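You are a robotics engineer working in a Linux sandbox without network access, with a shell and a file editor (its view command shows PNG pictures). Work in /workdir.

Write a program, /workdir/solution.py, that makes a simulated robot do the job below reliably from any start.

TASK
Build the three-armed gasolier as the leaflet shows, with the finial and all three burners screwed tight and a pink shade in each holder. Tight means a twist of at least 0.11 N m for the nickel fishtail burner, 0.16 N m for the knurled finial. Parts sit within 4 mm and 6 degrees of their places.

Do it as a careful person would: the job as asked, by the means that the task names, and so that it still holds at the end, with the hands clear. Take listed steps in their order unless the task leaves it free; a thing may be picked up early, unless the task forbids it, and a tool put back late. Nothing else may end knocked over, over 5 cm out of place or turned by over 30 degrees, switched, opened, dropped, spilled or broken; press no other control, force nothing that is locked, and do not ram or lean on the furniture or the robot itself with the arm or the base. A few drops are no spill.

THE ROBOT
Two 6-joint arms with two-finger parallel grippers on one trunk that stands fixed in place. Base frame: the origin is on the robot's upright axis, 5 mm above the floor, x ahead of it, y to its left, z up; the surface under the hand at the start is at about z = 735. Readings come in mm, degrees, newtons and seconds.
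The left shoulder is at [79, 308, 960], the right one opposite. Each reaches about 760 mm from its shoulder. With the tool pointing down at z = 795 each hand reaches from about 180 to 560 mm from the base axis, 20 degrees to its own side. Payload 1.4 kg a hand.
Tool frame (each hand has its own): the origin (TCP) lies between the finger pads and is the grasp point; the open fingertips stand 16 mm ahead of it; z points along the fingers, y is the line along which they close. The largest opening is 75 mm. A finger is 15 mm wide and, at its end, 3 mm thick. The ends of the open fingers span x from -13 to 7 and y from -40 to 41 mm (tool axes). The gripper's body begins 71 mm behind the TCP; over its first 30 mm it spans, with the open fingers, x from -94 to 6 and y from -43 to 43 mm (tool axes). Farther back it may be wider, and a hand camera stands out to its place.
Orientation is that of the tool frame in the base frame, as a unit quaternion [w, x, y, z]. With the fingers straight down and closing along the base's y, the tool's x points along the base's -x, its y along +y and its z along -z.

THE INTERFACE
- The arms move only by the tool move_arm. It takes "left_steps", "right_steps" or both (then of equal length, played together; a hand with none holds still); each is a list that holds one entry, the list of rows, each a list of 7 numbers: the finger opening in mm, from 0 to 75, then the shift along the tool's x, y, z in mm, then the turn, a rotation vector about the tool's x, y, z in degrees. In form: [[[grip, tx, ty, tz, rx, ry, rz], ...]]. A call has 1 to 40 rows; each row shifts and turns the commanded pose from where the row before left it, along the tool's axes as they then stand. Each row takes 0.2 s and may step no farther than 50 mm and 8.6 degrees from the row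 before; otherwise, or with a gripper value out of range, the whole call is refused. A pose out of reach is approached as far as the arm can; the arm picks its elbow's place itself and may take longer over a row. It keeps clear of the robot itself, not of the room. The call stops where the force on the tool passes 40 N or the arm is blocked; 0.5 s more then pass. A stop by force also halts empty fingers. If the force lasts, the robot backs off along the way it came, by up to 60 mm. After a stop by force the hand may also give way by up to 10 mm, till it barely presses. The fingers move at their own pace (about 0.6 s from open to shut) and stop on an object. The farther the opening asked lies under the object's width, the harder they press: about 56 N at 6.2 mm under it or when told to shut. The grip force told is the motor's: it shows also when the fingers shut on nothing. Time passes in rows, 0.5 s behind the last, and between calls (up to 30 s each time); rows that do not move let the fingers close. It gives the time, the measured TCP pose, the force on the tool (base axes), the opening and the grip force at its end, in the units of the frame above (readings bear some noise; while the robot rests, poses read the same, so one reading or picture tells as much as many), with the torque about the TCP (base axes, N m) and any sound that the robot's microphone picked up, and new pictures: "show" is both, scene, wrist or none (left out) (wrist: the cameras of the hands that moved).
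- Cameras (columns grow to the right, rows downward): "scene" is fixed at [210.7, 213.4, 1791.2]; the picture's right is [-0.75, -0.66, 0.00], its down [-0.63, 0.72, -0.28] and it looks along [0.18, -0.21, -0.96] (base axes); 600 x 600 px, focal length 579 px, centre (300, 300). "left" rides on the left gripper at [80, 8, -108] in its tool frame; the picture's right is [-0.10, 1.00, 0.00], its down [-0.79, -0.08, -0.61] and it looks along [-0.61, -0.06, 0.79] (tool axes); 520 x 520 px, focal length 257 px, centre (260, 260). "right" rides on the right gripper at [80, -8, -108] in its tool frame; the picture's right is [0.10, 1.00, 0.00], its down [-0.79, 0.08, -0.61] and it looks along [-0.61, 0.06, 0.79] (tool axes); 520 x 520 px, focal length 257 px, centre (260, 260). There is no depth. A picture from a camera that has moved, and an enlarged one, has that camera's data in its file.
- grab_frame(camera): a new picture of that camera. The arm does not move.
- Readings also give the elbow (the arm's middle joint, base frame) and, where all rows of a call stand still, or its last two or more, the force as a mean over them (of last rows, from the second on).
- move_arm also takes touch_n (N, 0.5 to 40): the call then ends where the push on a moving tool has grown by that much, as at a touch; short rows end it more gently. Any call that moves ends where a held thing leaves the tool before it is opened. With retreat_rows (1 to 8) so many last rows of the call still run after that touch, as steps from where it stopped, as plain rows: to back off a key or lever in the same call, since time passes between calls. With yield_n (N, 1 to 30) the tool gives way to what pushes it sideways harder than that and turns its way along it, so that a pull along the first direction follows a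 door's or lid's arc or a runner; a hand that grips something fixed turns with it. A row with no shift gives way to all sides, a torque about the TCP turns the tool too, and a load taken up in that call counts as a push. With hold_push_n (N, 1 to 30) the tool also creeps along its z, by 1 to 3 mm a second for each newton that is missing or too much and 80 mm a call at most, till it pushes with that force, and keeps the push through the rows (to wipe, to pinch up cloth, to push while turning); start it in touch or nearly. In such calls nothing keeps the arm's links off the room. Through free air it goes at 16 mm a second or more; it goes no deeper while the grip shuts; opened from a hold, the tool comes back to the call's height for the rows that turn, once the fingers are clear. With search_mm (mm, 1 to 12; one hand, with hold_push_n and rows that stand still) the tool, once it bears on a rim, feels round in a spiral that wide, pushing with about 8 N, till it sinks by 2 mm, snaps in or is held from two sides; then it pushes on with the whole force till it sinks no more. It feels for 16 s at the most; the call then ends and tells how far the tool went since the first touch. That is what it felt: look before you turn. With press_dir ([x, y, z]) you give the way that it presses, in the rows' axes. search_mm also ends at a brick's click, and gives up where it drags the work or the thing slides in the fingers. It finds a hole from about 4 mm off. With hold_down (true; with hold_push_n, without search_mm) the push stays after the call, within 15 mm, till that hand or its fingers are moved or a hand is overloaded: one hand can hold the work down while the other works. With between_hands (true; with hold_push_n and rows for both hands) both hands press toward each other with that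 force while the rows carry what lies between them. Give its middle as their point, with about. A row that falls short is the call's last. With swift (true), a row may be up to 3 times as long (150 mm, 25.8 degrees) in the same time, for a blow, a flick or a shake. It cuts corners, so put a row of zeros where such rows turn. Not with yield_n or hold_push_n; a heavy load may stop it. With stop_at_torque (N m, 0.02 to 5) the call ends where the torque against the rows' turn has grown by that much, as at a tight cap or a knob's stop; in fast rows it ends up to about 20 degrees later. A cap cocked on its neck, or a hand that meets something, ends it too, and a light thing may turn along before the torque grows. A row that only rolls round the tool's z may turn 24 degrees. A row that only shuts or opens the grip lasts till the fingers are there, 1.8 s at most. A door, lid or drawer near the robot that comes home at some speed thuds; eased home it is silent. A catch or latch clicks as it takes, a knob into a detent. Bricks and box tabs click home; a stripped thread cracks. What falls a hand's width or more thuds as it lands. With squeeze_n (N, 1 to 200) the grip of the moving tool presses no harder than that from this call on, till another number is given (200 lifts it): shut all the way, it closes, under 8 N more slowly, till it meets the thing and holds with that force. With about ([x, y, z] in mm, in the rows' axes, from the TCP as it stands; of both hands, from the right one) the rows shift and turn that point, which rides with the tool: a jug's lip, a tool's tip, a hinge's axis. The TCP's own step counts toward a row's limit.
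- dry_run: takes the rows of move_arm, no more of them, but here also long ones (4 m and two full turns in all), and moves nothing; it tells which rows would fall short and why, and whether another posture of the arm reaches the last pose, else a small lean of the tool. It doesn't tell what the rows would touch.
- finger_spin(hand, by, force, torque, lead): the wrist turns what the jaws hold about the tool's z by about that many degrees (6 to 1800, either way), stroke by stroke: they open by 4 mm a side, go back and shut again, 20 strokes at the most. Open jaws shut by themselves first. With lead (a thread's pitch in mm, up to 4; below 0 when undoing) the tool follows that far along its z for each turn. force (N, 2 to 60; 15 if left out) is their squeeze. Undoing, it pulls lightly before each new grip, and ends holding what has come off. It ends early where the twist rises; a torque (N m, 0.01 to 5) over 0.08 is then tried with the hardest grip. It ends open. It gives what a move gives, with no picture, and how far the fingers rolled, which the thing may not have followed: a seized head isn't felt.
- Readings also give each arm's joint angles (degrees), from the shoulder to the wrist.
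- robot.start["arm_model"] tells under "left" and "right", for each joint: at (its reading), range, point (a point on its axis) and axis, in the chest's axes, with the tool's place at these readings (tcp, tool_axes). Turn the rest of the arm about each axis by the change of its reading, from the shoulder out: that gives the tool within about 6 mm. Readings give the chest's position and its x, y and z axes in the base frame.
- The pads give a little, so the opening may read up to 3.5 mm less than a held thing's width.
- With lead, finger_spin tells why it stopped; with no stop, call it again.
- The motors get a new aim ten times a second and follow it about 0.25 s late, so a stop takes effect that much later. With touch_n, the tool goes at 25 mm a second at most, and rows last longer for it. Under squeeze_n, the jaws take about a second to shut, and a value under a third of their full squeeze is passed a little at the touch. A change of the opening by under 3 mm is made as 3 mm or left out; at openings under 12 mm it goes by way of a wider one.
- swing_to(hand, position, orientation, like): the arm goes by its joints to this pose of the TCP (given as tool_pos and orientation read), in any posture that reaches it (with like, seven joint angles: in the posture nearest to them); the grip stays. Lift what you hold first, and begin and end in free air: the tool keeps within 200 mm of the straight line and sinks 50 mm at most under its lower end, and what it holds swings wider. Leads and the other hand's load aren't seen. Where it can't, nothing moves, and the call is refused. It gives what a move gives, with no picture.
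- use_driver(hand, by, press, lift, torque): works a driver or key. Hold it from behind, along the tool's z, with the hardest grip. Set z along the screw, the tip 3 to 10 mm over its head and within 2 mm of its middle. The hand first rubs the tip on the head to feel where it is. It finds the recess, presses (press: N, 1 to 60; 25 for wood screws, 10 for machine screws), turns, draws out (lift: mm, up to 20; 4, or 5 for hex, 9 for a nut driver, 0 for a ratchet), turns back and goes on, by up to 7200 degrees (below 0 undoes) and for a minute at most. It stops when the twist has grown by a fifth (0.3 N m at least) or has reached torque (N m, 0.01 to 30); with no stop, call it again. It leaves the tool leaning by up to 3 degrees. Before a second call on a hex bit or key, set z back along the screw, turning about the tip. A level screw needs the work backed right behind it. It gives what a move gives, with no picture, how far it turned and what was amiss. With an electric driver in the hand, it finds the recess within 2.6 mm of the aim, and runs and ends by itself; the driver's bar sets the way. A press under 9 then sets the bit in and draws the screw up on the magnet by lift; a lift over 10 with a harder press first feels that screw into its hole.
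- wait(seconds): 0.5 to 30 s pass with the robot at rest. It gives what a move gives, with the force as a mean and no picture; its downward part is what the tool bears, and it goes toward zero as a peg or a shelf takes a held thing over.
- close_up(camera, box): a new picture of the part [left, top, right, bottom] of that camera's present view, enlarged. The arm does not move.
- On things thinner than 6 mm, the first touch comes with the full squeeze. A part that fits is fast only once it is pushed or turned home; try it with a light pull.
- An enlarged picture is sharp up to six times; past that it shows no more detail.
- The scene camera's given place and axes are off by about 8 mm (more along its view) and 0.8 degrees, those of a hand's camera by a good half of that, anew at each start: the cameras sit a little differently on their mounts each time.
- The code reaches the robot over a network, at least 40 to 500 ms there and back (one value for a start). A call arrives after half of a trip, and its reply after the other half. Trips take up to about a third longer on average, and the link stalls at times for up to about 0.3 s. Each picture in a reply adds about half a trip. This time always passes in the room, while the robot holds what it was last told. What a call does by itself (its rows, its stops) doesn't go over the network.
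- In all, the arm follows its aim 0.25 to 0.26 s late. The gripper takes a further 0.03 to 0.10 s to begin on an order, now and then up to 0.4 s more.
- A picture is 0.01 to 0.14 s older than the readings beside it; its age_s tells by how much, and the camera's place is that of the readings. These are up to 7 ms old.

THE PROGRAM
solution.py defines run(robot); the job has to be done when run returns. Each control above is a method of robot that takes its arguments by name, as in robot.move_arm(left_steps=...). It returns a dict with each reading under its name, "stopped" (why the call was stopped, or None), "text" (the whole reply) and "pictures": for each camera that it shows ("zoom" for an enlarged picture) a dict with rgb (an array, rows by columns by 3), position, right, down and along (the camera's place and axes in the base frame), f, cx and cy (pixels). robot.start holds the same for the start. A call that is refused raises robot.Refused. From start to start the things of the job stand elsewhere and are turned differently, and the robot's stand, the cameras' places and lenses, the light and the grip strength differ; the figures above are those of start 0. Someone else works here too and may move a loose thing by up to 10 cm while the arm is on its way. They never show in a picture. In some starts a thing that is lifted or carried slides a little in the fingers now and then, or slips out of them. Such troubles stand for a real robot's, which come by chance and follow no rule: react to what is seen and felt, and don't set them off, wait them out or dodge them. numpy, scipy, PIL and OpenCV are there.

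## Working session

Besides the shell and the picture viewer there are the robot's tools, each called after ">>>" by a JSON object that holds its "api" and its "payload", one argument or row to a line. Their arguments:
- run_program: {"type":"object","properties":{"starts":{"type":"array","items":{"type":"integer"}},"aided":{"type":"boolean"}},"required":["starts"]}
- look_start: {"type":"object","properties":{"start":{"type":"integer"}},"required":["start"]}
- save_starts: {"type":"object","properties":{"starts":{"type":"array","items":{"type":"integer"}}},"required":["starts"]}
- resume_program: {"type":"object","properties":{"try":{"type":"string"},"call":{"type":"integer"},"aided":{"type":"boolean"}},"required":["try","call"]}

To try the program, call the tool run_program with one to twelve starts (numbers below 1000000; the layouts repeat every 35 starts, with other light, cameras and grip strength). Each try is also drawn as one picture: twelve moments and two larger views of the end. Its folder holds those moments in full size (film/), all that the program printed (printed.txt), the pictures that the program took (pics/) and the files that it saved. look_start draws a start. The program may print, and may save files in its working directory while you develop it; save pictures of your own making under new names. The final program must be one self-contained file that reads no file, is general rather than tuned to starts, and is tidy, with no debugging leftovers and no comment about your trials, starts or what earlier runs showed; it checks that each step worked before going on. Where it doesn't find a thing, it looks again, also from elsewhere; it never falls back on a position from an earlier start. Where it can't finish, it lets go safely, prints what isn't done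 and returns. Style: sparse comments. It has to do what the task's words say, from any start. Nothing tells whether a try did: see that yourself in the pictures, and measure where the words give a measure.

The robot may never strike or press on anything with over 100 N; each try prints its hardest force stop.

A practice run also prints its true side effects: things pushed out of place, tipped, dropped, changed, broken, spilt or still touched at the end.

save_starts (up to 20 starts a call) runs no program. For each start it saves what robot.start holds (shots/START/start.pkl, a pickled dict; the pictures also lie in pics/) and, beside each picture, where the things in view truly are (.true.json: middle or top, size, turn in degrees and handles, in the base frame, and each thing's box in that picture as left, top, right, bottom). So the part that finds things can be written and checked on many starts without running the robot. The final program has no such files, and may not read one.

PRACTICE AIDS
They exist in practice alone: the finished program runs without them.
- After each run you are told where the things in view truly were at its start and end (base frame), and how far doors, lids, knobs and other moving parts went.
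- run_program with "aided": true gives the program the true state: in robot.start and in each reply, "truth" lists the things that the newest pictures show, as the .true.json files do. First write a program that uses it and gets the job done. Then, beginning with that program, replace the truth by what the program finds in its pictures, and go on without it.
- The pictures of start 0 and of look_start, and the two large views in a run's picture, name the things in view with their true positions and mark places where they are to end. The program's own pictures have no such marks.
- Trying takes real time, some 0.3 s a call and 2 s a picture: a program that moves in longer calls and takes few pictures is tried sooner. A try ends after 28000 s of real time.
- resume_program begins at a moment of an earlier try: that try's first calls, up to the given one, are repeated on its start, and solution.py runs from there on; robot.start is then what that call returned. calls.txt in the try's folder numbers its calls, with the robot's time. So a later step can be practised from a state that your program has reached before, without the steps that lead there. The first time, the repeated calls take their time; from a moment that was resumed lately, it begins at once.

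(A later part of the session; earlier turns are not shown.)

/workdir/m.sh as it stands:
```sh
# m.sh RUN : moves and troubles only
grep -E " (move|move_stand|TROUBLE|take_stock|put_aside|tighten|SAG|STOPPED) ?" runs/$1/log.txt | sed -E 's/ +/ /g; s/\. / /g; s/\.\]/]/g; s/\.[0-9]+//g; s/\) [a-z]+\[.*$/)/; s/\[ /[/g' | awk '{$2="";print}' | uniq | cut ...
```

>>> {"api": "run_program", "payload": {
  "starts": [276,277,255,260,270,283,291,294],
  "aided": true
}}

```text
start 276: the program ran to its end; ended at 2444 s after 1060 calls; force stops 0; side effects: none; picture: runs/030_start276/film.png
truly, at the start (base frame, mm): gasolier stand middle [419.0, 196.0, 803.0], turned -48.0 degrees; scroll arm middle [384.0, 308.0, 761.0], turned 24.0 degrees; pierced glass holder middle [701.0, -74.0, 753.0], turned 107.0 degrees; pink tulip shade middle [549.0, 210.0, 765.0], turned -161.0 degrees; scroll arm middle [260.0, 222.0, 761.0], turned -136.0 degrees; pierced glass holder middle [299.0, 28.0, 744.0], turned 134.0 degrees; pink tulip shade middle [461.0, -28.0, 780.0], turned 19.0 degrees; scroll arm middle [304.0, 149.0, 761.0], turned -59.0 degrees; pierced glass holder middle [461.0, 88.0, 744.0], turned -33.0 degrees; pink tulip shade middle [690.0, -232.0, 770.0], turned -114.0 degrees; bronze hub cover middle [275.0, 473.0, 753.0], turned 85.0 degrees; nickel fishtail burner middle [535.0, -185.0, 755.0], turned 48.0 degrees; nickel fishtail burner middle [554.0, -65.0, 764.0], turned -48.0 degrees; nickel fishtail burner middle [651.0, 107.0, 746.0], turned 14.0 degrees; knurled finial middle [282.0, 306.0, 758.0], turned -67.0 degrees; gasolier arm parts board middle [183.0, 367.0, 750.0], turned -48.0 degrees
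truly, at the end (base frame, mm): gasolier stand middle [410.0, 184.0, 803.0], turned -47.0 degrees; scroll arm middle [341.0, 198.0, 831.0], turned 160.0 degrees; pierced glass holder middle [422.0, 73.0, 853.0], turned 116.0 degrees; pink tulip shade middle [303.0, 211.0, 882.0], turned -11.0 degrees; scroll arm middle [415.0, 113.0, 831.0], turned -80.0 degrees; pierced glass holder middle [303.0, 212.0, 853.0], turned -70.0 degrees; pink tulip shade middle [480.0, 248.0, 883.0], turned 55.0 degrees; scroll arm middle [450.0, 220.0, 832.0], turned 43.0 degrees; pierced glass holder middle [480.0, 248.0, 854.0], turned 11.0 degrees; pink tulip shade middle [422.0, 73.0, 882.0], turned -76.0 degrees; bronze hub cover middle [402.0, 177.0, 851.0], turned 18.0 degrees; nickel fishtail burner middle [422.0, 73.0, 867.0], turned 156.0 degrees; nickel fishtail burner middle [303.0, 211.0, 867.0], turned -22.0 degrees; nickel fishtail burner middle [480.0, 248.0, 868.0], turned -34.0 degrees; knurled finial middle [403.0, 177.0, 875.0], turned 141.0 degrees; gasolier arm parts board middle [183.0, 367.0, 750.0], turned -48.0 degrees
Trying again: the finial is not where it was.
The finial is tight at 0.25 N m.
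The burner is tight at 0.24 N m.
The burner is tight at 0.18 N m.
The burner is tight at 0.19 N m.
The gasolier is built.

start 277: the program ran to its end; ended at 2039 s after 949 calls; force stops 0; side effects: none; picture: runs/030_start277/film.png
truly, at the start (base frame, mm): gasolier stand middle [389.0, 103.0, 809.0], turned -73.0 degrees; scroll arm middle [245.0, 377.0, 776.0], turned -92.0 degrees; pierced glass holder middle [489.0, -45.0, 756.0], turned 33.0 degrees; pink tulip shade middle [564.0, -212.0, 776.0], turned 59.0 degrees; scroll arm middle [564.0, 426.0, 767.0], turned 70.0 degrees; pierced glass holder middle [236.0, 56.0, 749.0], turned 144.0 degrees; pink tulip shade middle [265.0, -397.0, 770.0], turned 176.0 degrees; scroll arm middle [374.0, 265.0, 773.0], turned 77.0 degrees; pierced glass holder middle [575.0, -303.0, 749.0], turned 70.0 degrees; pink tulip shade middle [395.0, -323.0, 785.0], turned 121.0 degrees; bronze hub cover middle [280.0, 255.0, 758.0], turned 92.0 degrees; nickel fishtail burner middle [332.0, -26.0, 751.0], turned -60.0 degrees; nickel fishtail burner middle [329.0, -190.0, 770.0], turned -90.0 degrees; nickel fishtail burner middle [272.0, -192.0, 761.0], turned -177.0 degrees; knurled finial middle [241.0, 150.0, 754.0], turned 173.0 degrees; gasolier arm parts board middle [340.0, 370.0, 755.0], turned -92.0 degrees
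truly, at the end (base frame, mm): 
The finial is tight at 0.20 N m.
Trying again: no room to leave the holder.
Trying again: the holder is not where it was.
Trying again: the holder is not where it was.
Trying again: out of reach.
Trying again: out of reach.
Trying again: out of reach.
Giving up: the holder could not be fitted. Not done: holder, burner, burner, burner, shade, shade, shade.

start 255: the program ran to its end; ended at 2882 s after 1168 calls; force stops 0; side effects: none; picture: runs/030_start255/film.png
truly, at the start (base frame, mm): gasolier stand middle [576.0, 58.0, 817.0], turned -88.0 degrees; scroll arm middle [353.0, 358.0, 775.0], turned 77.0 degrees; pierced glass holder middle [351.0, -58.0, 757.0], turned -56.0 degrees; pink tulip shade middle [719.0, -259.0, 784.0], turned -102.0 degrees; scroll arm middle [402.0, 195.0, 765.0], turned 169.0 degrees; pierced glass holder middle [363.0, 59.0, 757.0], turned -139.0 degrees; pink tulip shade middle [494.0, -464.0, 778.0], turned -179.0 degrees; scroll arm middle [625.0, 205.0, 781.0], turned 119.0 degrees; pierced glass holder middle [323.0, -431.0, 757.0], turned -173.0 degrees; pink tulip shade middle [359.0, -226.0, 793.0], turned 117.0 degrees; bronze hub cover middle [766.0, 320.0, 757.0], turned 11.0 degrees; nickel fishtail burner middle [573.0, -353.0, 769.0], turned -19.0 degrees; nickel fishtail burner middle [459.0, -241.0, 778.0], turned -94.0 degrees; nickel fishtail burner middle [488.0, -55.0, 759.0], turned 166.0 degrees; knurled finial middle [347.0, 262.0, 762.0], turned 138.0 degrees; gasolier glass parts board middle [474.0, -242.0, 754.0], turned -94.0 degrees
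truly, at the end (base frame, mm): gasolier stand middle [441.0, -22.0, 817.0], turned -129.0 degrees; scroll arm middle [373.0, -38.0, 845.0], turned -161.0 degrees; pierced glass holder middle [451.0, 89.0, 866.0], turned -15.0 degrees; pink tulip shade middle [452.0, 89.0, 896.0], turned -56.0 degrees; scroll arm middle [444.0, 48.0, 845.0], turned 80.0 degrees; pierced glass holder middle [514.0, -81.0, 867.0], turned -9.0 degrees; pink tulip shade middle [334.0, -51.0, 896.0], turned -51.0 degrees; scroll arm middle [483.0, -56.0, 845.0], turned -39.0 degrees; pierced glass holder middle [334.0, -51.0, 866.0], turned -107.0 degrees; pink tulip shade middle [514.0, -81.0, 897.0], turned -18.0 degrees; bronze hub cover middle [433.0, -15.0, 865.0], turned -96.0 degrees; nickel fishtail burner middle [334.0, -51.0, 880.0], turned -86.0 degrees; nickel fishtail burner middle [451.0, 88.0, 880.0], turned -158.0 degrees; knurled finial middle [433.0, -16.0, 889.0], turned 76.0 degrees; gasolier arm parts board middle [511.0, 327.0, 763.0], turned -94.0 degrees; gasolier glass parts board middle [474.0, -242.0, 754.0], turned -94.0 degrees
The finial is tight at 0.31 N m.
The burner is tight at 0.26 N m.
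The burner is tight at 0.20 N m.
The burner is tight at 0.23 N m.
The gasolier is built.

start 260: the program ran to its end; ended at 2321 s after 1067 calls; force stops 0; side effects: none; picture: runs/030_start260/film.png
truly, at the start (base frame, mm): gasolier stand middle [397.0, 59.0, 801.0], turned -82.0 degrees; scroll arm middle [202.0, 303.0, 760.0], turned 87.0 degrees; pierced glass holder middle [189.0, -80.0, 749.0], turned -174.0 degrees; pink tulip shade middle [226.0, -184.0, 778.0], turned -122.0 degrees; scroll arm middle [342.0, 238.0, 766.0], turned 59.0 degrees; pierced glass holder middle [246.0, -297.0, 751.0], turned 88.0 degrees; pink tulip shade middle [260.0, 121.0, 769.0], turned -139.0 degrees; scroll arm middle [552.0, 365.0, 765.0], turned 127.0 degrees; pierced glass holder middle [288.0, -376.0, 751.0], turned -103.0 degrees; pink tulip shade middle [525.0, -277.0, 769.0], turned 61.0 degrees; bronze hub cover middle [464.0, 217.0, 751.0], turned -171.0 degrees; nickel fishtail burner middle [182.0, 101.0, 744.0], turned -140.0 degrees; nickel fishtail burner middle [285.0, -237.0, 762.0], turned -97.0 degrees; nickel fishtail burner middle [268.0, -87.0, 746.0], turned 40.0 degrees; knurled finial middle [370.0, 428.0, 756.0], turned 140.0 degrees; gasolier glass parts board middle [300.0, -239.0, 739.0], turned -97.0 degrees
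truly, at the end (base frame, mm): gasolier stand middle [385.0, 41.0, 801.0], turned -57.0 degrees; scroll arm middle [380.0, -29.0, 829.0], turned -88.0 degrees; pierced glass holder middle [285.0, 87.0, 852.0], turned -178.0 degrees; pink tulip shade middle [381.0, -71.0, 880.0], turned 18.0 degrees; scroll arm middle [320.0, 67.0, 830.0], turned 150.0 degrees; pierced glass holder middle [381.0, -70.0, 850.0], turned 87.0 degrees; pink tulip shade middle [285.0, 87.0, 881.0], turned 154.0 degrees; scroll arm middle [432.0, 70.0, 829.0], turned 32.0 degrees; pierced glass holder middle [466.0, 92.0, 850.0], turned 34.0 degrees; pink tulip shade middle [466.0, 92.0, 880.0], turned -114.0 degrees; bronze hub cover middle [377.0, 36.0, 849.0], turned 175.0 degrees; nickel fishtail burner middle [285.0, 87.0, 866.0], turned -138.0 degrees; nickel fishtail burner middle [467.0, 92.0, 864.0], turned -155.0 degrees; nickel fishtail burner middle [381.0, -70.0, 864.0], turned 169.0 degrees; knurled finial middle [377.0, 36.0, 873.0], turned 36.0 degrees; gasolier arm parts board middle [386.0, 338.0, 748.0], turned -97.0 degrees
Trying again: the burner is not where it was.
The finial is tight at 0.24 N m.
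The burner is tight at 0.19 N m.
The burner is tight at 0.20 N m.
The burner is tight at 0.18 N m.
Trying again: out of reach.
The gasolier is built.

start 270: the program ran to its end; ended at 2040 s after 986 calls; force stops 0; side effects: none; picture: runs/030_start270/film.png
truly, at the start (base frame, mm): gasolier stand middle [486.0, 201.0, 811.0], turned -92.0 degrees; scroll arm middle [270.0, 510.0, 775.0], turned 60.0 degrees; pierced glass holder middle [586.0, -63.0, 756.0], turned 85.0 degrees; pink tulip shade middle [331.0, 90.0, 778.0], turned 114.0 degrees; scroll arm middle [392.0, 482.0, 779.0], turned -89.0 degrees; pierced glass holder middle [558.0, 90.0, 751.0], turned 178.0 degrees; pink tulip shade middle [448.0, -294.0, 778.0], turned -122.0 degrees; scroll arm middle [362.0, 606.0, 775.0], turned -103.0 degrees; pierced glass holder middle [320.0, -316.0, 751.0], turned 81.0 degrees; pink tulip shade middle [288.0, -71.0, 787.0], turned 67.0 degrees; bronze hub cover middle [466.0, 597.0, 760.0], turned -54.0 degrees; nickel fishtail burner middle [512.0, -28.0, 763.0], turned -94.0 degrees; nickel fishtail burner middle [407.0, -92.0, 772.0], turned -89.0 degrees; nickel fishtail burner middle [607.0, -128.0, 753.0], turned -12.0 degrees; knurled finial middle [369.0, 177.0, 756.0], turned -122.0 degrees; gasolier glass parts board middle [422.0, -92.0, 749.0], turned -89.0 degrees
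truly, at the end (base frame, mm): gasolier stand middle [420.0, 265.0, 811.0], turned -77.0 degrees; scroll arm middle [390.0, 201.0, 839.0], turned -109.0 degrees; pierced glass holder middle [378.0, 163.0, 860.0], turned 114.0 degrees; pink tulip shade middle [342.0, 342.0, 891.0], turned 121.0 degrees; scroll arm middle [368.0, 312.0, 839.0], turned 130.0 degrees; pierced glass holder middle [342.0, 342.0, 861.0], turned 53.0 degrees; pink tulip shade middle [514.0, 284.0, 889.0], turned 175.0 degrees; scroll arm middle [474.0, 276.0, 839.0], turned 12.0 degrees; pierced glass holder middle [513.0, 284.0, 860.0], turned -74.0 degrees; pink tulip shade middle [377.0, 162.0, 890.0], turned -84.0 degrees; bronze hub cover middle [410.0, 263.0, 859.0], turned 62.0 degrees; nickel fishtail burner middle [342.0, 343.0, 875.0], turned -133.0 degrees; nickel fishtail burner middle [514.0, 285.0, 874.0], turned -20.0 degrees; knurled finial middle [410.0, 263.0, 883.0], turned -15.0 degrees; gasolier arm parts board middle [417.0, 478.0, 758.0], turned -89.0 degrees; gasolier glass parts board middle [422.0, -92.0, 749.0], turned -89.0 degrees
The finial is tight at 0.25 N m.
Trying again: no clear way for the left hand.
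The burner is tight at 0.22 N m.
The burner is tight at 0.21 N m.
The burner is tight at 0.19 N m.
The gasolier is built.

start 283: the program ran to its end; ended at 2848 s after 1565 calls; force stops 0; side effects: none; picture: runs/030_start283/film.png
truly, at the start (base frame, mm): gasolier stand middle [387.0, 227.0, 817.0], turned -93.0 degrees; scroll arm middle [509.0, 568.0, 775.0], turned 100.0 degrees; pierced glass holder middle [203.0, 265.0, 757.0], turned 92.0 degrees; pink tulip shade middle [384.0, 98.0, 784.0], turned 170.0 degrees; scroll arm middle [277.0, 343.0, 775.0], turned -175.0 degrees; pierced glass holder middle [253.0, 62.0, 765.0], turned -29.0 degrees; pink tulip shade middle [492.0, 23.0, 793.0], turned 39.0 degrees; scroll arm middle [355.0, 497.0, 784.0], turned -85.0 degrees; pierced glass holder middle [296.0, -228.0, 762.0], turned 92.0 degrees; pink tulip shade middle [247.0, -96.0, 793.0], turned 42.0 degrees; bronze hub cover middle [318.0, 614.0, 766.0], turned 6.0 degrees; nickel fishtail burner middle [288.0, -23.0, 769.0], turned 142.0 degrees; nickel fishtail burner middle [360.0, -69.0, 778.0], turned -84.0 degrees; nickel fishtail burner middle [358.0, -245.0, 759.0], turned -157.0 degrees; knurled finial middle [145.0, 451.0, 759.0], turned 48.0 degrees; gasolier arm parts board middle [310.0, 488.0, 763.0], turned -85.0 degrees
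truly, at the end (base frame, mm): gasolier stand middle [386.0, 227.0, 817.0], turned -95.0 degrees; scroll arm middle [339.0, 175.0, 845.0], turned -125.0 degrees; pierced glass holder middle [334.0, 325.0, 866.0], turned -147.0 degrees; pink tulip shade middle [333.0, 325.0, 896.0], turned -72.0 degrees; scroll arm middle [440.0, 222.0, 845.0], turned -5.0 degrees; pierced glass holder middle [480.0, 219.0, 866.0], turned -68.0 degrees; pink tulip shade middle [481.0, 218.0, 896.0], turned 59.0 degrees; scroll arm middle [350.0, 287.0, 845.0], turned 113.0 degrees; pierced glass holder middle [316.0, 142.0, 867.0], turned -176.0 degrees; pink tulip shade middle [316.0, 142.0, 897.0], turned 79.0 degrees; bronze hub cover middle [376.0, 228.0, 865.0], turned 179.0 degrees; nickel fishtail burner middle [481.0, 218.0, 880.0], turned -162.0 degrees; knurled finial middle [376.0, 228.0, 889.0], turned -31.0 degrees; gasolier arm parts board middle [310.0, 488.0, 763.0], turned -85.0 degrees; lantern plinth middle [467.0, 729.0, 818.0], turned -85.0 degrees; gasolier leaflet middle [638.0, 250.0, 882.0], turned -85.0 degrees
Trying again: no room to leave the arm.
Trying again: no arm can be found.
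Trying again: no arm can be found.
Trying again: no arm can be found.
Trying again: no arm can be found.
Trying again: no arm can be found.
Trying again: no arm can be found.
Trying again: no arm can be found.
Trying again: no arm can be found.
Trying again: no arm can be found.
Trying again: no arm can be found.
The finial is tight at 0.28 N m.
The burner is tight at 0.26 N m.
The burner is tight at 0.28 N m.
The burner is tight at 0.22 N m.
The gasolier is built.

start 291: the program ran to its end; ended at 2110 s after 1125 calls; force stops 0; side effects: none; picture: runs/030_start291/film.png
truly, at the start (base frame, mm): gasolier stand middle [500.0, 158.0, 808.0], turned -93.0 degrees; scroll arm middle [327.0, 255.0, 772.0], turned 44.0 degrees; pierced glass holder middle [362.0, -220.0, 758.0], turned 105.0 degrees; pink tulip shade middle [549.0, -116.0, 784.0], turned 37.0 degrees; scroll arm middle [243.0, 327.0, 772.0], turned -76.0 degrees; pierced glass holder middle [328.0, 137.0, 748.0], turned -75.0 degrees; pink tulip shade middle [347.0, -345.0, 775.0], turned -53.0 degrees; scroll arm middle [430.0, 420.0, 775.0], turned -86.0 degrees; pierced glass holder middle [326.0, 42.0, 748.0], turned -106.0 degrees; pink tulip shade middle [588.0, -361.0, 769.0], turned 9.0 degrees; bronze hub cover middle [662.0, 409.0, 748.0], turned 75.0 degrees; nickel fishtail burner middle [517.0, 63.0, 750.0], turned -158.0 degrees; nickel fishtail burner middle [426.0, -163.0, 769.0], turned -84.0 degrees; nickel fishtail burner middle [640.0, -114.0, 750.0], turned -25.0 degrees; knurled finial middle [564.0, 412.0, 753.0], turned 21.0 degrees; gasolier arm parts board middle [385.0, 413.0, 754.0], turned -86.0 degrees
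truly, at the end (base frame, mm): gasolier stand middle [369.0, 104.0, 808.0], turned -80.0 degrees; scroll arm middle [423.0, 113.0, 836.0], turned 10.0 degrees; pierced glass holder middle [319.0, 4.0, 857.0], turned 143.0 degrees; pink tulip shade middle [464.0, 120.0, 888.0], turned 131.0 degrees; scroll arm middle [318.0, 152.0, 836.0], turned 129.0 degrees; pierced glass holder middle [293.0, 184.0, 857.0], turned -61.0 degrees; pink tulip shade middle [293.0, 185.0, 886.0], turned 89.0 degrees; scroll arm middle [335.0, 42.0, 836.0], turned -113.0 degrees; pierced glass holder middle [464.0, 120.0, 858.0], turned -63.0 degrees; pink tulip shade middle [319.0, 5.0, 887.0], turned 54.0 degrees; bronze hub cover middle [359.0, 102.0, 856.0], turned 26.0 degrees; nickel fishtail burner middle [463.0, 120.0, 872.0], turned 117.0 degrees; knurled finial middle [359.0, 102.0, 880.0], turned 119.0 degrees; gasolier arm parts board middle [385.0, 413.0, 754.0], turned -86.0 degrees; gasolier glass parts board middle [442.0, -162.0, 745.0], turned -84.0 degrees
Trying again: stopped in row 4 (left hand): the held thing left the tool; the commanded pose is now the measured one.
The finial is tight at 0.24 N m.
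The burner is tight at 0.20 N m.
The burner is tight at 0.20 N m.
Trying again: no room to leave the burner.
The burner is tight at 0.18 N m.
The gasolier is built.

start 294: the program ran to its end; ended at 2171 s after 1118 calls; force stops 0; side effects: none; picture: runs/030_start294/film.png
truly, at the start (base frame, mm): gasolier stand middle [454.0, 105.0, 810.0], turned -100.0 degrees; scroll arm middle [323.0, 436.0, 778.0], turned -96.0 degrees; pierced glass holder middle [285.0, 99.0, 750.0], turned -119.0 degrees; pink tulip shade middle [423.0, 30.0, 774.0], turned 56.0 degrees; scroll arm middle [307.0, 226.0, 768.0], turned -7.0 degrees; pierced glass holder middle [240.0, -60.0, 760.0], turned 161.0 degrees; pink tulip shade middle [572.0, -274.0, 772.0], turned 70.0 degrees; scroll arm middle [732.0, 385.0, 768.0], turned 104.0 degrees; pierced glass holder middle [230.0, -353.0, 750.0], turned -30.0 degrees; pink tulip shade middle [548.0, -178.0, 777.0], turned 171.0 degrees; bronze hub cover middle [367.0, 298.0, 759.0], turned -115.0 degrees; nickel fishtail burner middle [538.0, -23.0, 752.0], turned 35.0 degrees; nickel fishtail burner middle [341.0, -143.0, 771.0], turned -96.0 degrees; nickel fishtail burner middle [267.0, -206.0, 762.0], turned -41.0 degrees; knurled finial middle [503.0, 231.0, 755.0], turned 177.0 degrees; gasolier glass parts board middle [355.0, -145.0, 748.0], turned -96.0 degrees
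truly, at the end (base frame, mm): gasolier stand middle [392.0, 94.0, 810.0], turned -75.0 degrees; scroll arm middle [366.0, 29.0, 838.0], turned -105.0 degrees; pierced glass holder middle [310.0, 168.0, 860.0], turned -99.0 degrees; pink tulip shade middle [309.0, 168.0, 889.0], turned 88.0 degrees; scroll arm middle [338.0, 138.0, 838.0], turned 133.0 degrees; pierced glass holder middle [355.0, -10.0, 860.0], turned 43.0 degrees; pink tulip shade middle [485.0, 119.0, 888.0], turned -78.0 degrees; scroll arm middle [445.0, 108.0, 838.0], turned 15.0 degrees; pierced glass holder middle [484.0, 119.0, 859.0], turned 91.0 degrees; pink tulip shade middle [355.0, -10.0, 890.0], turned 58.0 degrees; bronze hub cover middle [382.0, 92.0, 858.0], turned -160.0 degrees; nickel fishtail burner middle [310.0, 168.0, 874.0], turned -103.0 degrees; nickel fishtail burner middle [355.0, -10.0, 874.0], turned -130.0 degrees; nickel fishtail burner middle [484.0, 119.0, 873.0], turned -147.0 degrees; knurled finial middle [382.0, 91.0, 882.0], turned 96.0 degrees; gasolier arm parts board middle [417.0, 422.0, 757.0], turned -96.0 degrees
Trying again: the finial is not where it was.
The finial is tight at 0.23 N m.
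Trying again: the burner has moved.
The burner is tight at 0.18 N m.
The burner is tight at 0.21 N m.
The burner is tight at 0.20 N m.
The gasolier is built.
```

```bash
cd /workdir && sh m.sh 030_start277 | tail -80 && wc -l src/*.py
```

```text
2  take_stock
18  move burner[336 -26 749] (right g(100,20,0) [319 -128 757]/88 False 10) None
49  move arm[375 265 771] (left g(0,14,0) [400 105 807]/0 True 4)
86  move arm[246 377 773] (left g(20,14,0) [367 113 807 ]/0 True 4)
122  move arm[565 428 764] (left g(10,14,0) [377 80 807]/0 True 4)
162  move cover[280 255 756] (left g(0,58,0) [381 100 846]/0 True 4)
198  move finial[242 150 752] (left g(0,34,6) [379 326 760]/90 False 19)
226  move finial[378 308 761] (left g(70,24,0) [381 100 861]/0 True 7)
253  tighten finial[382 100 862]
350  move holder[494 -46 754] (left g(10,51,0) [483 118 848]/2 True 4)
386  move holder[239 55 748] (left g(-20,51,0) [308 177 849]/1 True 4)
418  move holder[580 -303 748] (right g(-10,51,0) [343 -6 852]/1 True 4)
470  take_stock
486  move burner[333 -191 769] (right g(0,20,0) [269 -13 741]/0 False 12)
523  put_aside right holder[331 -45 788]
534  move burner[325 -109 761] (right g(100,20,0) [386 -249 760]/88 False 12)
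561  move burner[276 -194 761] (right g(80,20,0) [329 -98 760]/88 False 14)
585  take_stock
622  move burner[314 -85 761] (left g(-40,20,0) [259 263 751]/0 False 13)
652  move burner[269 -12 761] (left g(0,20,0) [319 262 751]/0 False 13)
699  move holder[253 -120 750] (right g(0,51,1) [344 -1 849]/2 True 8)
715  TROUBLE no room to leave the holder
720  put_aside right holder[336 -1 927]
746  TROUBLE the holder is not where it was
763  TROUBLE the holder is not where it was
764  take_stock
824  TROUBLE out of reach
840  TROUBLE out of reach
882  take_stock
926  TROUBLE out of reach
   117 src/dev.py
    55 src/dev0.py
    25 src/e1.py
     9 src/e10.py
    25 src/e11.py
    11 src/e12.py
    13 src/e13.py
     9 src/e2.py
    16 src/e3.py
    57 src/e4.py
    29 src/e5.py
    28 src/e6.py
    12 src/e7.py
    21 src/e8.py
    24 src/e9.py
     7 src/full.py
    20 src/head.py
   107 src/kin.py
   361 src/motion.py
   122 src/parts.py
    46 src/parts0.py
   290 src/plan.py
   178 src/shapes.py
   297 src/skills.py
   261 src/task.py
   144 src/vision.py
   847 src/weights.py
   774 src/world.py
  3905 total
```

```bash
cd /workdir && cat src/task.py
```

```text
# ---- The job.

class Job(Fitter):
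    def __init__(self, robot):
        super().__init__(robot)
        self.seats, self.shunned, self.site, self.ready = [], [], None, False

    def ghosts(self, seats):
        """The parts of these seats, as they will stand."""
        shift = self.site @ inv(self.world.one('stand').T)
        return [Thing(seat.kind, shift @ seat.T) for seat in seats] + [Thing('stand', self.site)]

    def reserved(self):
        """Points that mark the room for the gasolier, and the stand's way to it."""
        ring, site = spins(15)[:, :3, 0], self.site[:3, 3]
        way = np.linspace(self.world.one('stand').T[:3, 3], site, 12)
        points = [apply(t.T, t.shape.skin(20)) for t in self.ghosts(self.seats)] + [site + r * ring for r in (40, 112)]
        return np.vstack(points + [point + 78 * ring for point in way])

    def seat_for(self, part):
        return next((s for s in self.seats if s.kind == part.kind and not s.part), None)

    def plan(self, part, seat=None, keep_off=()):
        """The next move of a part toward a seat; without one, to a free spot."""
        seat, aside = seat or self.seat_for(part), not seat
        return seat and next_step(self.world, part, seat, np.vstack([self.reserved(), *keep_off]), self.shunned, aside)

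    def tries(self, part):
        return sum(tried is part for _, tried, _ in self.shunned)

    def in_the_way(self, part):
        """Whether a part lies on the stand's way, or would be hard to take once the gasolier has grown."""
        world, stand = self.world, self.world.one('stand')
        apart = cdist(apply(part.T, part.shape.skin(10))[:, :2], np.linspace(stand.place, self.site[:3, 3], 20)[:, :2])
        if apart.min() < 88 and miss(stand, self.site)[[0, 2]].max() > 10:
            return True
        if part.kind == 'arm' or apart[:, -1].min() > 320:
            return False
        later = copy(world)
        last = max(i for i, seat in enumerate(self.seats) if seat.kind == part.kind)
        later.things = world.all(*FIXTURES) + [part] + self.ghosts(self.seats[:last])
        seat = Seat(part.kind, None, self.ghosts(self.seats)[last].T, self.seats[last].depth)
        return apart[:, -1].min() < 122 or not next_step(later, part, seat, self.reserved(), [])

    def unblock(self, part, within=0):
        """Moves a neighbour that hinders the taking of a part, or is within so many mm. Tells whether there was one."""
        def ways(without):
            return sum(np.isfinite(choice.cost) for hand in self.hands
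                       for choice in choices(self.world, hand, part.kind, part.T, ignore=without))

        near = {t for t in self.world.loose() if t is not part and np.linalg.norm(t.place - part.place) < 220}
        all_together = ways(near) - ways([])
        gains = {t: ways([t]) - ways(near - {t}) + all_together + max(within - np.linalg.norm(t.place - part.place), 0)
                 for t in near}
        for other in sorted(near, key=gains.get, reverse=True):
            keep_off = [part.place + 120 * spins(15)[:, :3, 0], [part.place, other.place]]
            step = gains[other] > 0 and self.plan(other, None, keep_off)
            if step:
                self.move(other, step)
                return True
        return False

    def fetch(self, part, among):
        """Brings a part from where it is hard to take to an easier place. Tells whether a way was found."""
        hand, grasp, choice = awkward_grasp(self.world, part, among) or (None, None, None)
        if hand and grasp.width:
            self.pick(part, hand, grasp, choice)
            self.put_aside(hand, part)
        elif hand:
            self.drag(part, hand, choice)
        return bool(hand)

    def advance(self, part, seat=None):
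        """Moves a part toward a seat, or aside, or else makes room round it. Tells whether anything was done."""
        step, tries = self.plan(part, seat), self.tries(part)
        if (not step or tries > 2) and self.unblock(part):
            return True
        if not step or tries % 5 == 4:
            self.shunned.append((None, part, None))
            if (tries % 3 != 2 and self.fetch(part, grasps(part.kind)) or self.unblock(part, 150)
                    or not step and self.fetch(part, hooks(part))):
                return True
        if step:
            self.move(part, step, seat)
        return bool(step)

    def prepare(self):
        """Stands the stand within easy reach, with room round it."""
        world, stand = self.world, self.world.one('stand')
        if self.site is None:
            self.site = stand.T if any(seat.part for seat in self.seats) else stand_site(world, self.seats)
        for part in sorted(world.loose(), key=lambda part: -part.place[2]):
            if self.seat_for(part) and self.tries(part) < 5 and self.in_the_way(part) and self.advance(part):
                return
        if miss(stand, self.site)[[0, 2]].max() > 14 and self.tries(stand) < 3:
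            self.shunned.append((None, stand, None))
            self.move_stand(stand.nearest(self.site))
        self.site, self.ready = stand.T, True

    def move(self, part, step, seat=None):
        hand = step.hand
        self.shunned.append((hand, part, step.grasp))
        self.pick(part, hand, step.grasp, choices(self.world, hand, part.kind, part.T, [step.grasp])[0])
        if not step.last:
            return self.set_down(hand, part, step.goal)
        width = self.insert(hand, part, seat)
        self.let_go(hand, part, width, seat.parent)
        self.mount(seat, part)
        self.rise(hand)
        seat.done = self.verify(seat) and seat.kind not in SCREWED

    def mount(self, seat, part):
        """Notes which part is on a seat, or that none is. Further seats ride on it."""
        for other in self.seats:
            if other.parent is (seat.part or seat):
                other.parent = part or seat
        seat.part, seat.done = part, False

    def tighten(self, seat):
        hand, grasp, T = screw_grasp(self.world, seat)
        self.reach_for(hand, seat.part, T, grasp.width + 12)
        try:
            self.run_down(hand, seat, grasp)
            self.screw_tight(hand, seat, grasp)
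        finally:
            self.world.jolt(2)
        self.rise(hand)
        seat.done = self.verify(seat)

    def verify(self, seat):
        """Looks whether a seat's part sits as it should. One that does not counts as loose again."""
        part, before = seat.part, self.world.looks
        self.inspect([part, seat.parent], around=part.place)
        for hand in sorted(self.hands, key=lambda h: np.linalg.norm(h.place - part.place)):
            if part.seen <= before or (abs(miss(part, seat.T)) > (2, 8 if seat.kind in SCREWED else 2, 4)).any():
                with suppress(Trouble):
                    self.face(hand, part.place, 220)
                    self.inspect([part, seat.parent], around=part.place)
        across, above, turned = miss(part, seat.T)
        log('SEATED', part.kind, miss(part, seat.T), part.seen > before, truth_of(part.kind, part.place))
        there = part.seen > min(before, part.missed) and across < 5
        if there and abs(above) < 3 and turned < 5.5:
            return True
        carries = any(s.part for s in self.seats if s.parent is part)
        if not (carries or there and turned < 10 and part.kind in SCREWED):
            self.mount(seat, None)
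            self.lose(part)
        return False

    def lose(self, part):
        """Lets a part count as loose, and doubtful till it is seen again."""
        self.world.attach(part, None)
        self.world.loosen(part, (2, 2, 2, 5, 5, 5))
        self.world.fallen += (part.kind,)
        part.belief, part.searches, part.best_scale, part.match = 0.9, 0, 0.0, 0.0

    def work_on(self, seat):
        """Does the next thing that brings a seat nearer to being done."""
        world = self.world
        stand = world.one('stand')
        known = seat.part or any(part.belief >= 1.3 for part in world.loose(seat.kind))
        if not known or stand.missed > stand.seen or seat.tries % 6 == 0:
            self.take_stock()
        if self.ready and miss(stand, self.site)[0] > 20:
            self.site, self.ready = None, False
        if not self.ready:
            seat.tries -= 0.75
            return self.prepare()
        for part in world.loose(seat.kind):
            if not seat.part and (abs(miss(part, seat.T)) < (4, 2.5, 4)).all() and part.belief >= 1.3:
                world.attach(part, seat.parent)
                self.mount(seat, part)
        if seat.part:
            if seat.kind not in SCREWED or seat.part.seen < world.looks - 3 or miss(seat.part, seat.T)[0] > 2:
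                seat.done = self.verify(seat) and seat.kind not in SCREWED
            return seat.part and seat.kind in SCREWED and self.tighten(seat)
        parts = sorted(world.loose(seat.kind), key=lambda part: np.linalg.norm(part.place - seat.place)
                       - 200 * part.belief + 300 * (self.tries(part) // 4))
        if not any(self.advance(part, seat) for part in parts):
            raise Trouble('no %s can be %s' % (seat.kind, 'reached' if parts else 'found'))

    def put_aside(self, hand, part):
        turns = sorted(rest_turns(part.kind), key=lambda R: np.linalg.norm(R[2] - upward(part)) - 0.9 * R[2, 2])
        for R in turns + [tool_rotation(0) @ part.local[:3, :3]]:
            for spot in free_spots(self.world, part, self.reserved()):
                goals = [resting(part.kind, turn[:3, :3] @ R, spot) for turn in spins(45)]
                costs = [self.room_for(hand, part, goal).cost for goal in goals]
                if np.isfinite(min(costs)):
                    return self.set_down(hand, part, goals[np.argmin(costs)])
        raise Trouble('no place to put the %s down' % part.kind)

    def free_hand(self, hand):
        """Leaves what a hand still holds on the table, and takes the hand clear."""
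        world, part = self.world, self.world.held(hand)
        if part:
            self.set_grip(hand, 0)
            if part.kind != 'stand' and hand.width > 2:
                self.rise(hand, 30)
                self.inspect([part])
                return self.put_aside(hand, part)
            self.lose(part)
            world.hints.append((part.kind, np.r_[part.place[:2], world.level + 15]))
        if hand.grip == 0:
            self.set_grip(hand, hand.width + 12)
        if clearance(world, hand, hand.T[None], hand.width)[0] < 12:
            self.rise(hand)
        if part:
            self.look(hand.name)

    def recover(self):
        for hand in self.hands:
            for _ in range(4):
                with suppress(Trouble):
                    self.free_hand(hand)
                    break

    def review(self):
        for hand in self.hands:
            self.park(hand)
        for seat in self.seats:
            if seat.kind in ('finial', 'shade'):
                seat.done = self.verify(seat)

    def build(self):
        self.wake()
        for hand in self.hands:
            self.aim_afresh(hand)
        self.take_stock()
        if not self.world.one('stand'):
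            raise Trouble('the stand is not to be seen')
        self.seats = seats_of(self.world.one('stand'))
        while not all(seat.done for seat in self.seats):
            seat = next(seat for seat in self.seats if not seat.done)
            seat.tries += 1
            if seat.tries > 20:
                raise Trouble('the %s could not be fitted' % seat.kind)
            save(self, 's%d.pkl' % _D['n'])
            try:
                self.work_on(seat)
                self.shunned *= not seat.done
                if all(seat.done for seat in self.seats):
                    self.review()
            except (Trouble, self.robot.Refused, np.linalg.LinAlgError) as trouble:
                print('Trying again: %s.' % trouble)
                self.recover()


def run(robot):
    job = Job(robot)
    try:
        job.build()
        print('The gasolier is built.')
    except Trouble as trouble:
        undone = ', '.join(seat.kind for seat in job.seats if not seat.done)
        print('Giving up: %s. Not done: %s.' % (trouble, undone or 'everything'))
        for hand in job.hands if job.seats else ():
            with suppress(Trouble):
                job.free_hand(hand)
                job.park(hand)
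```

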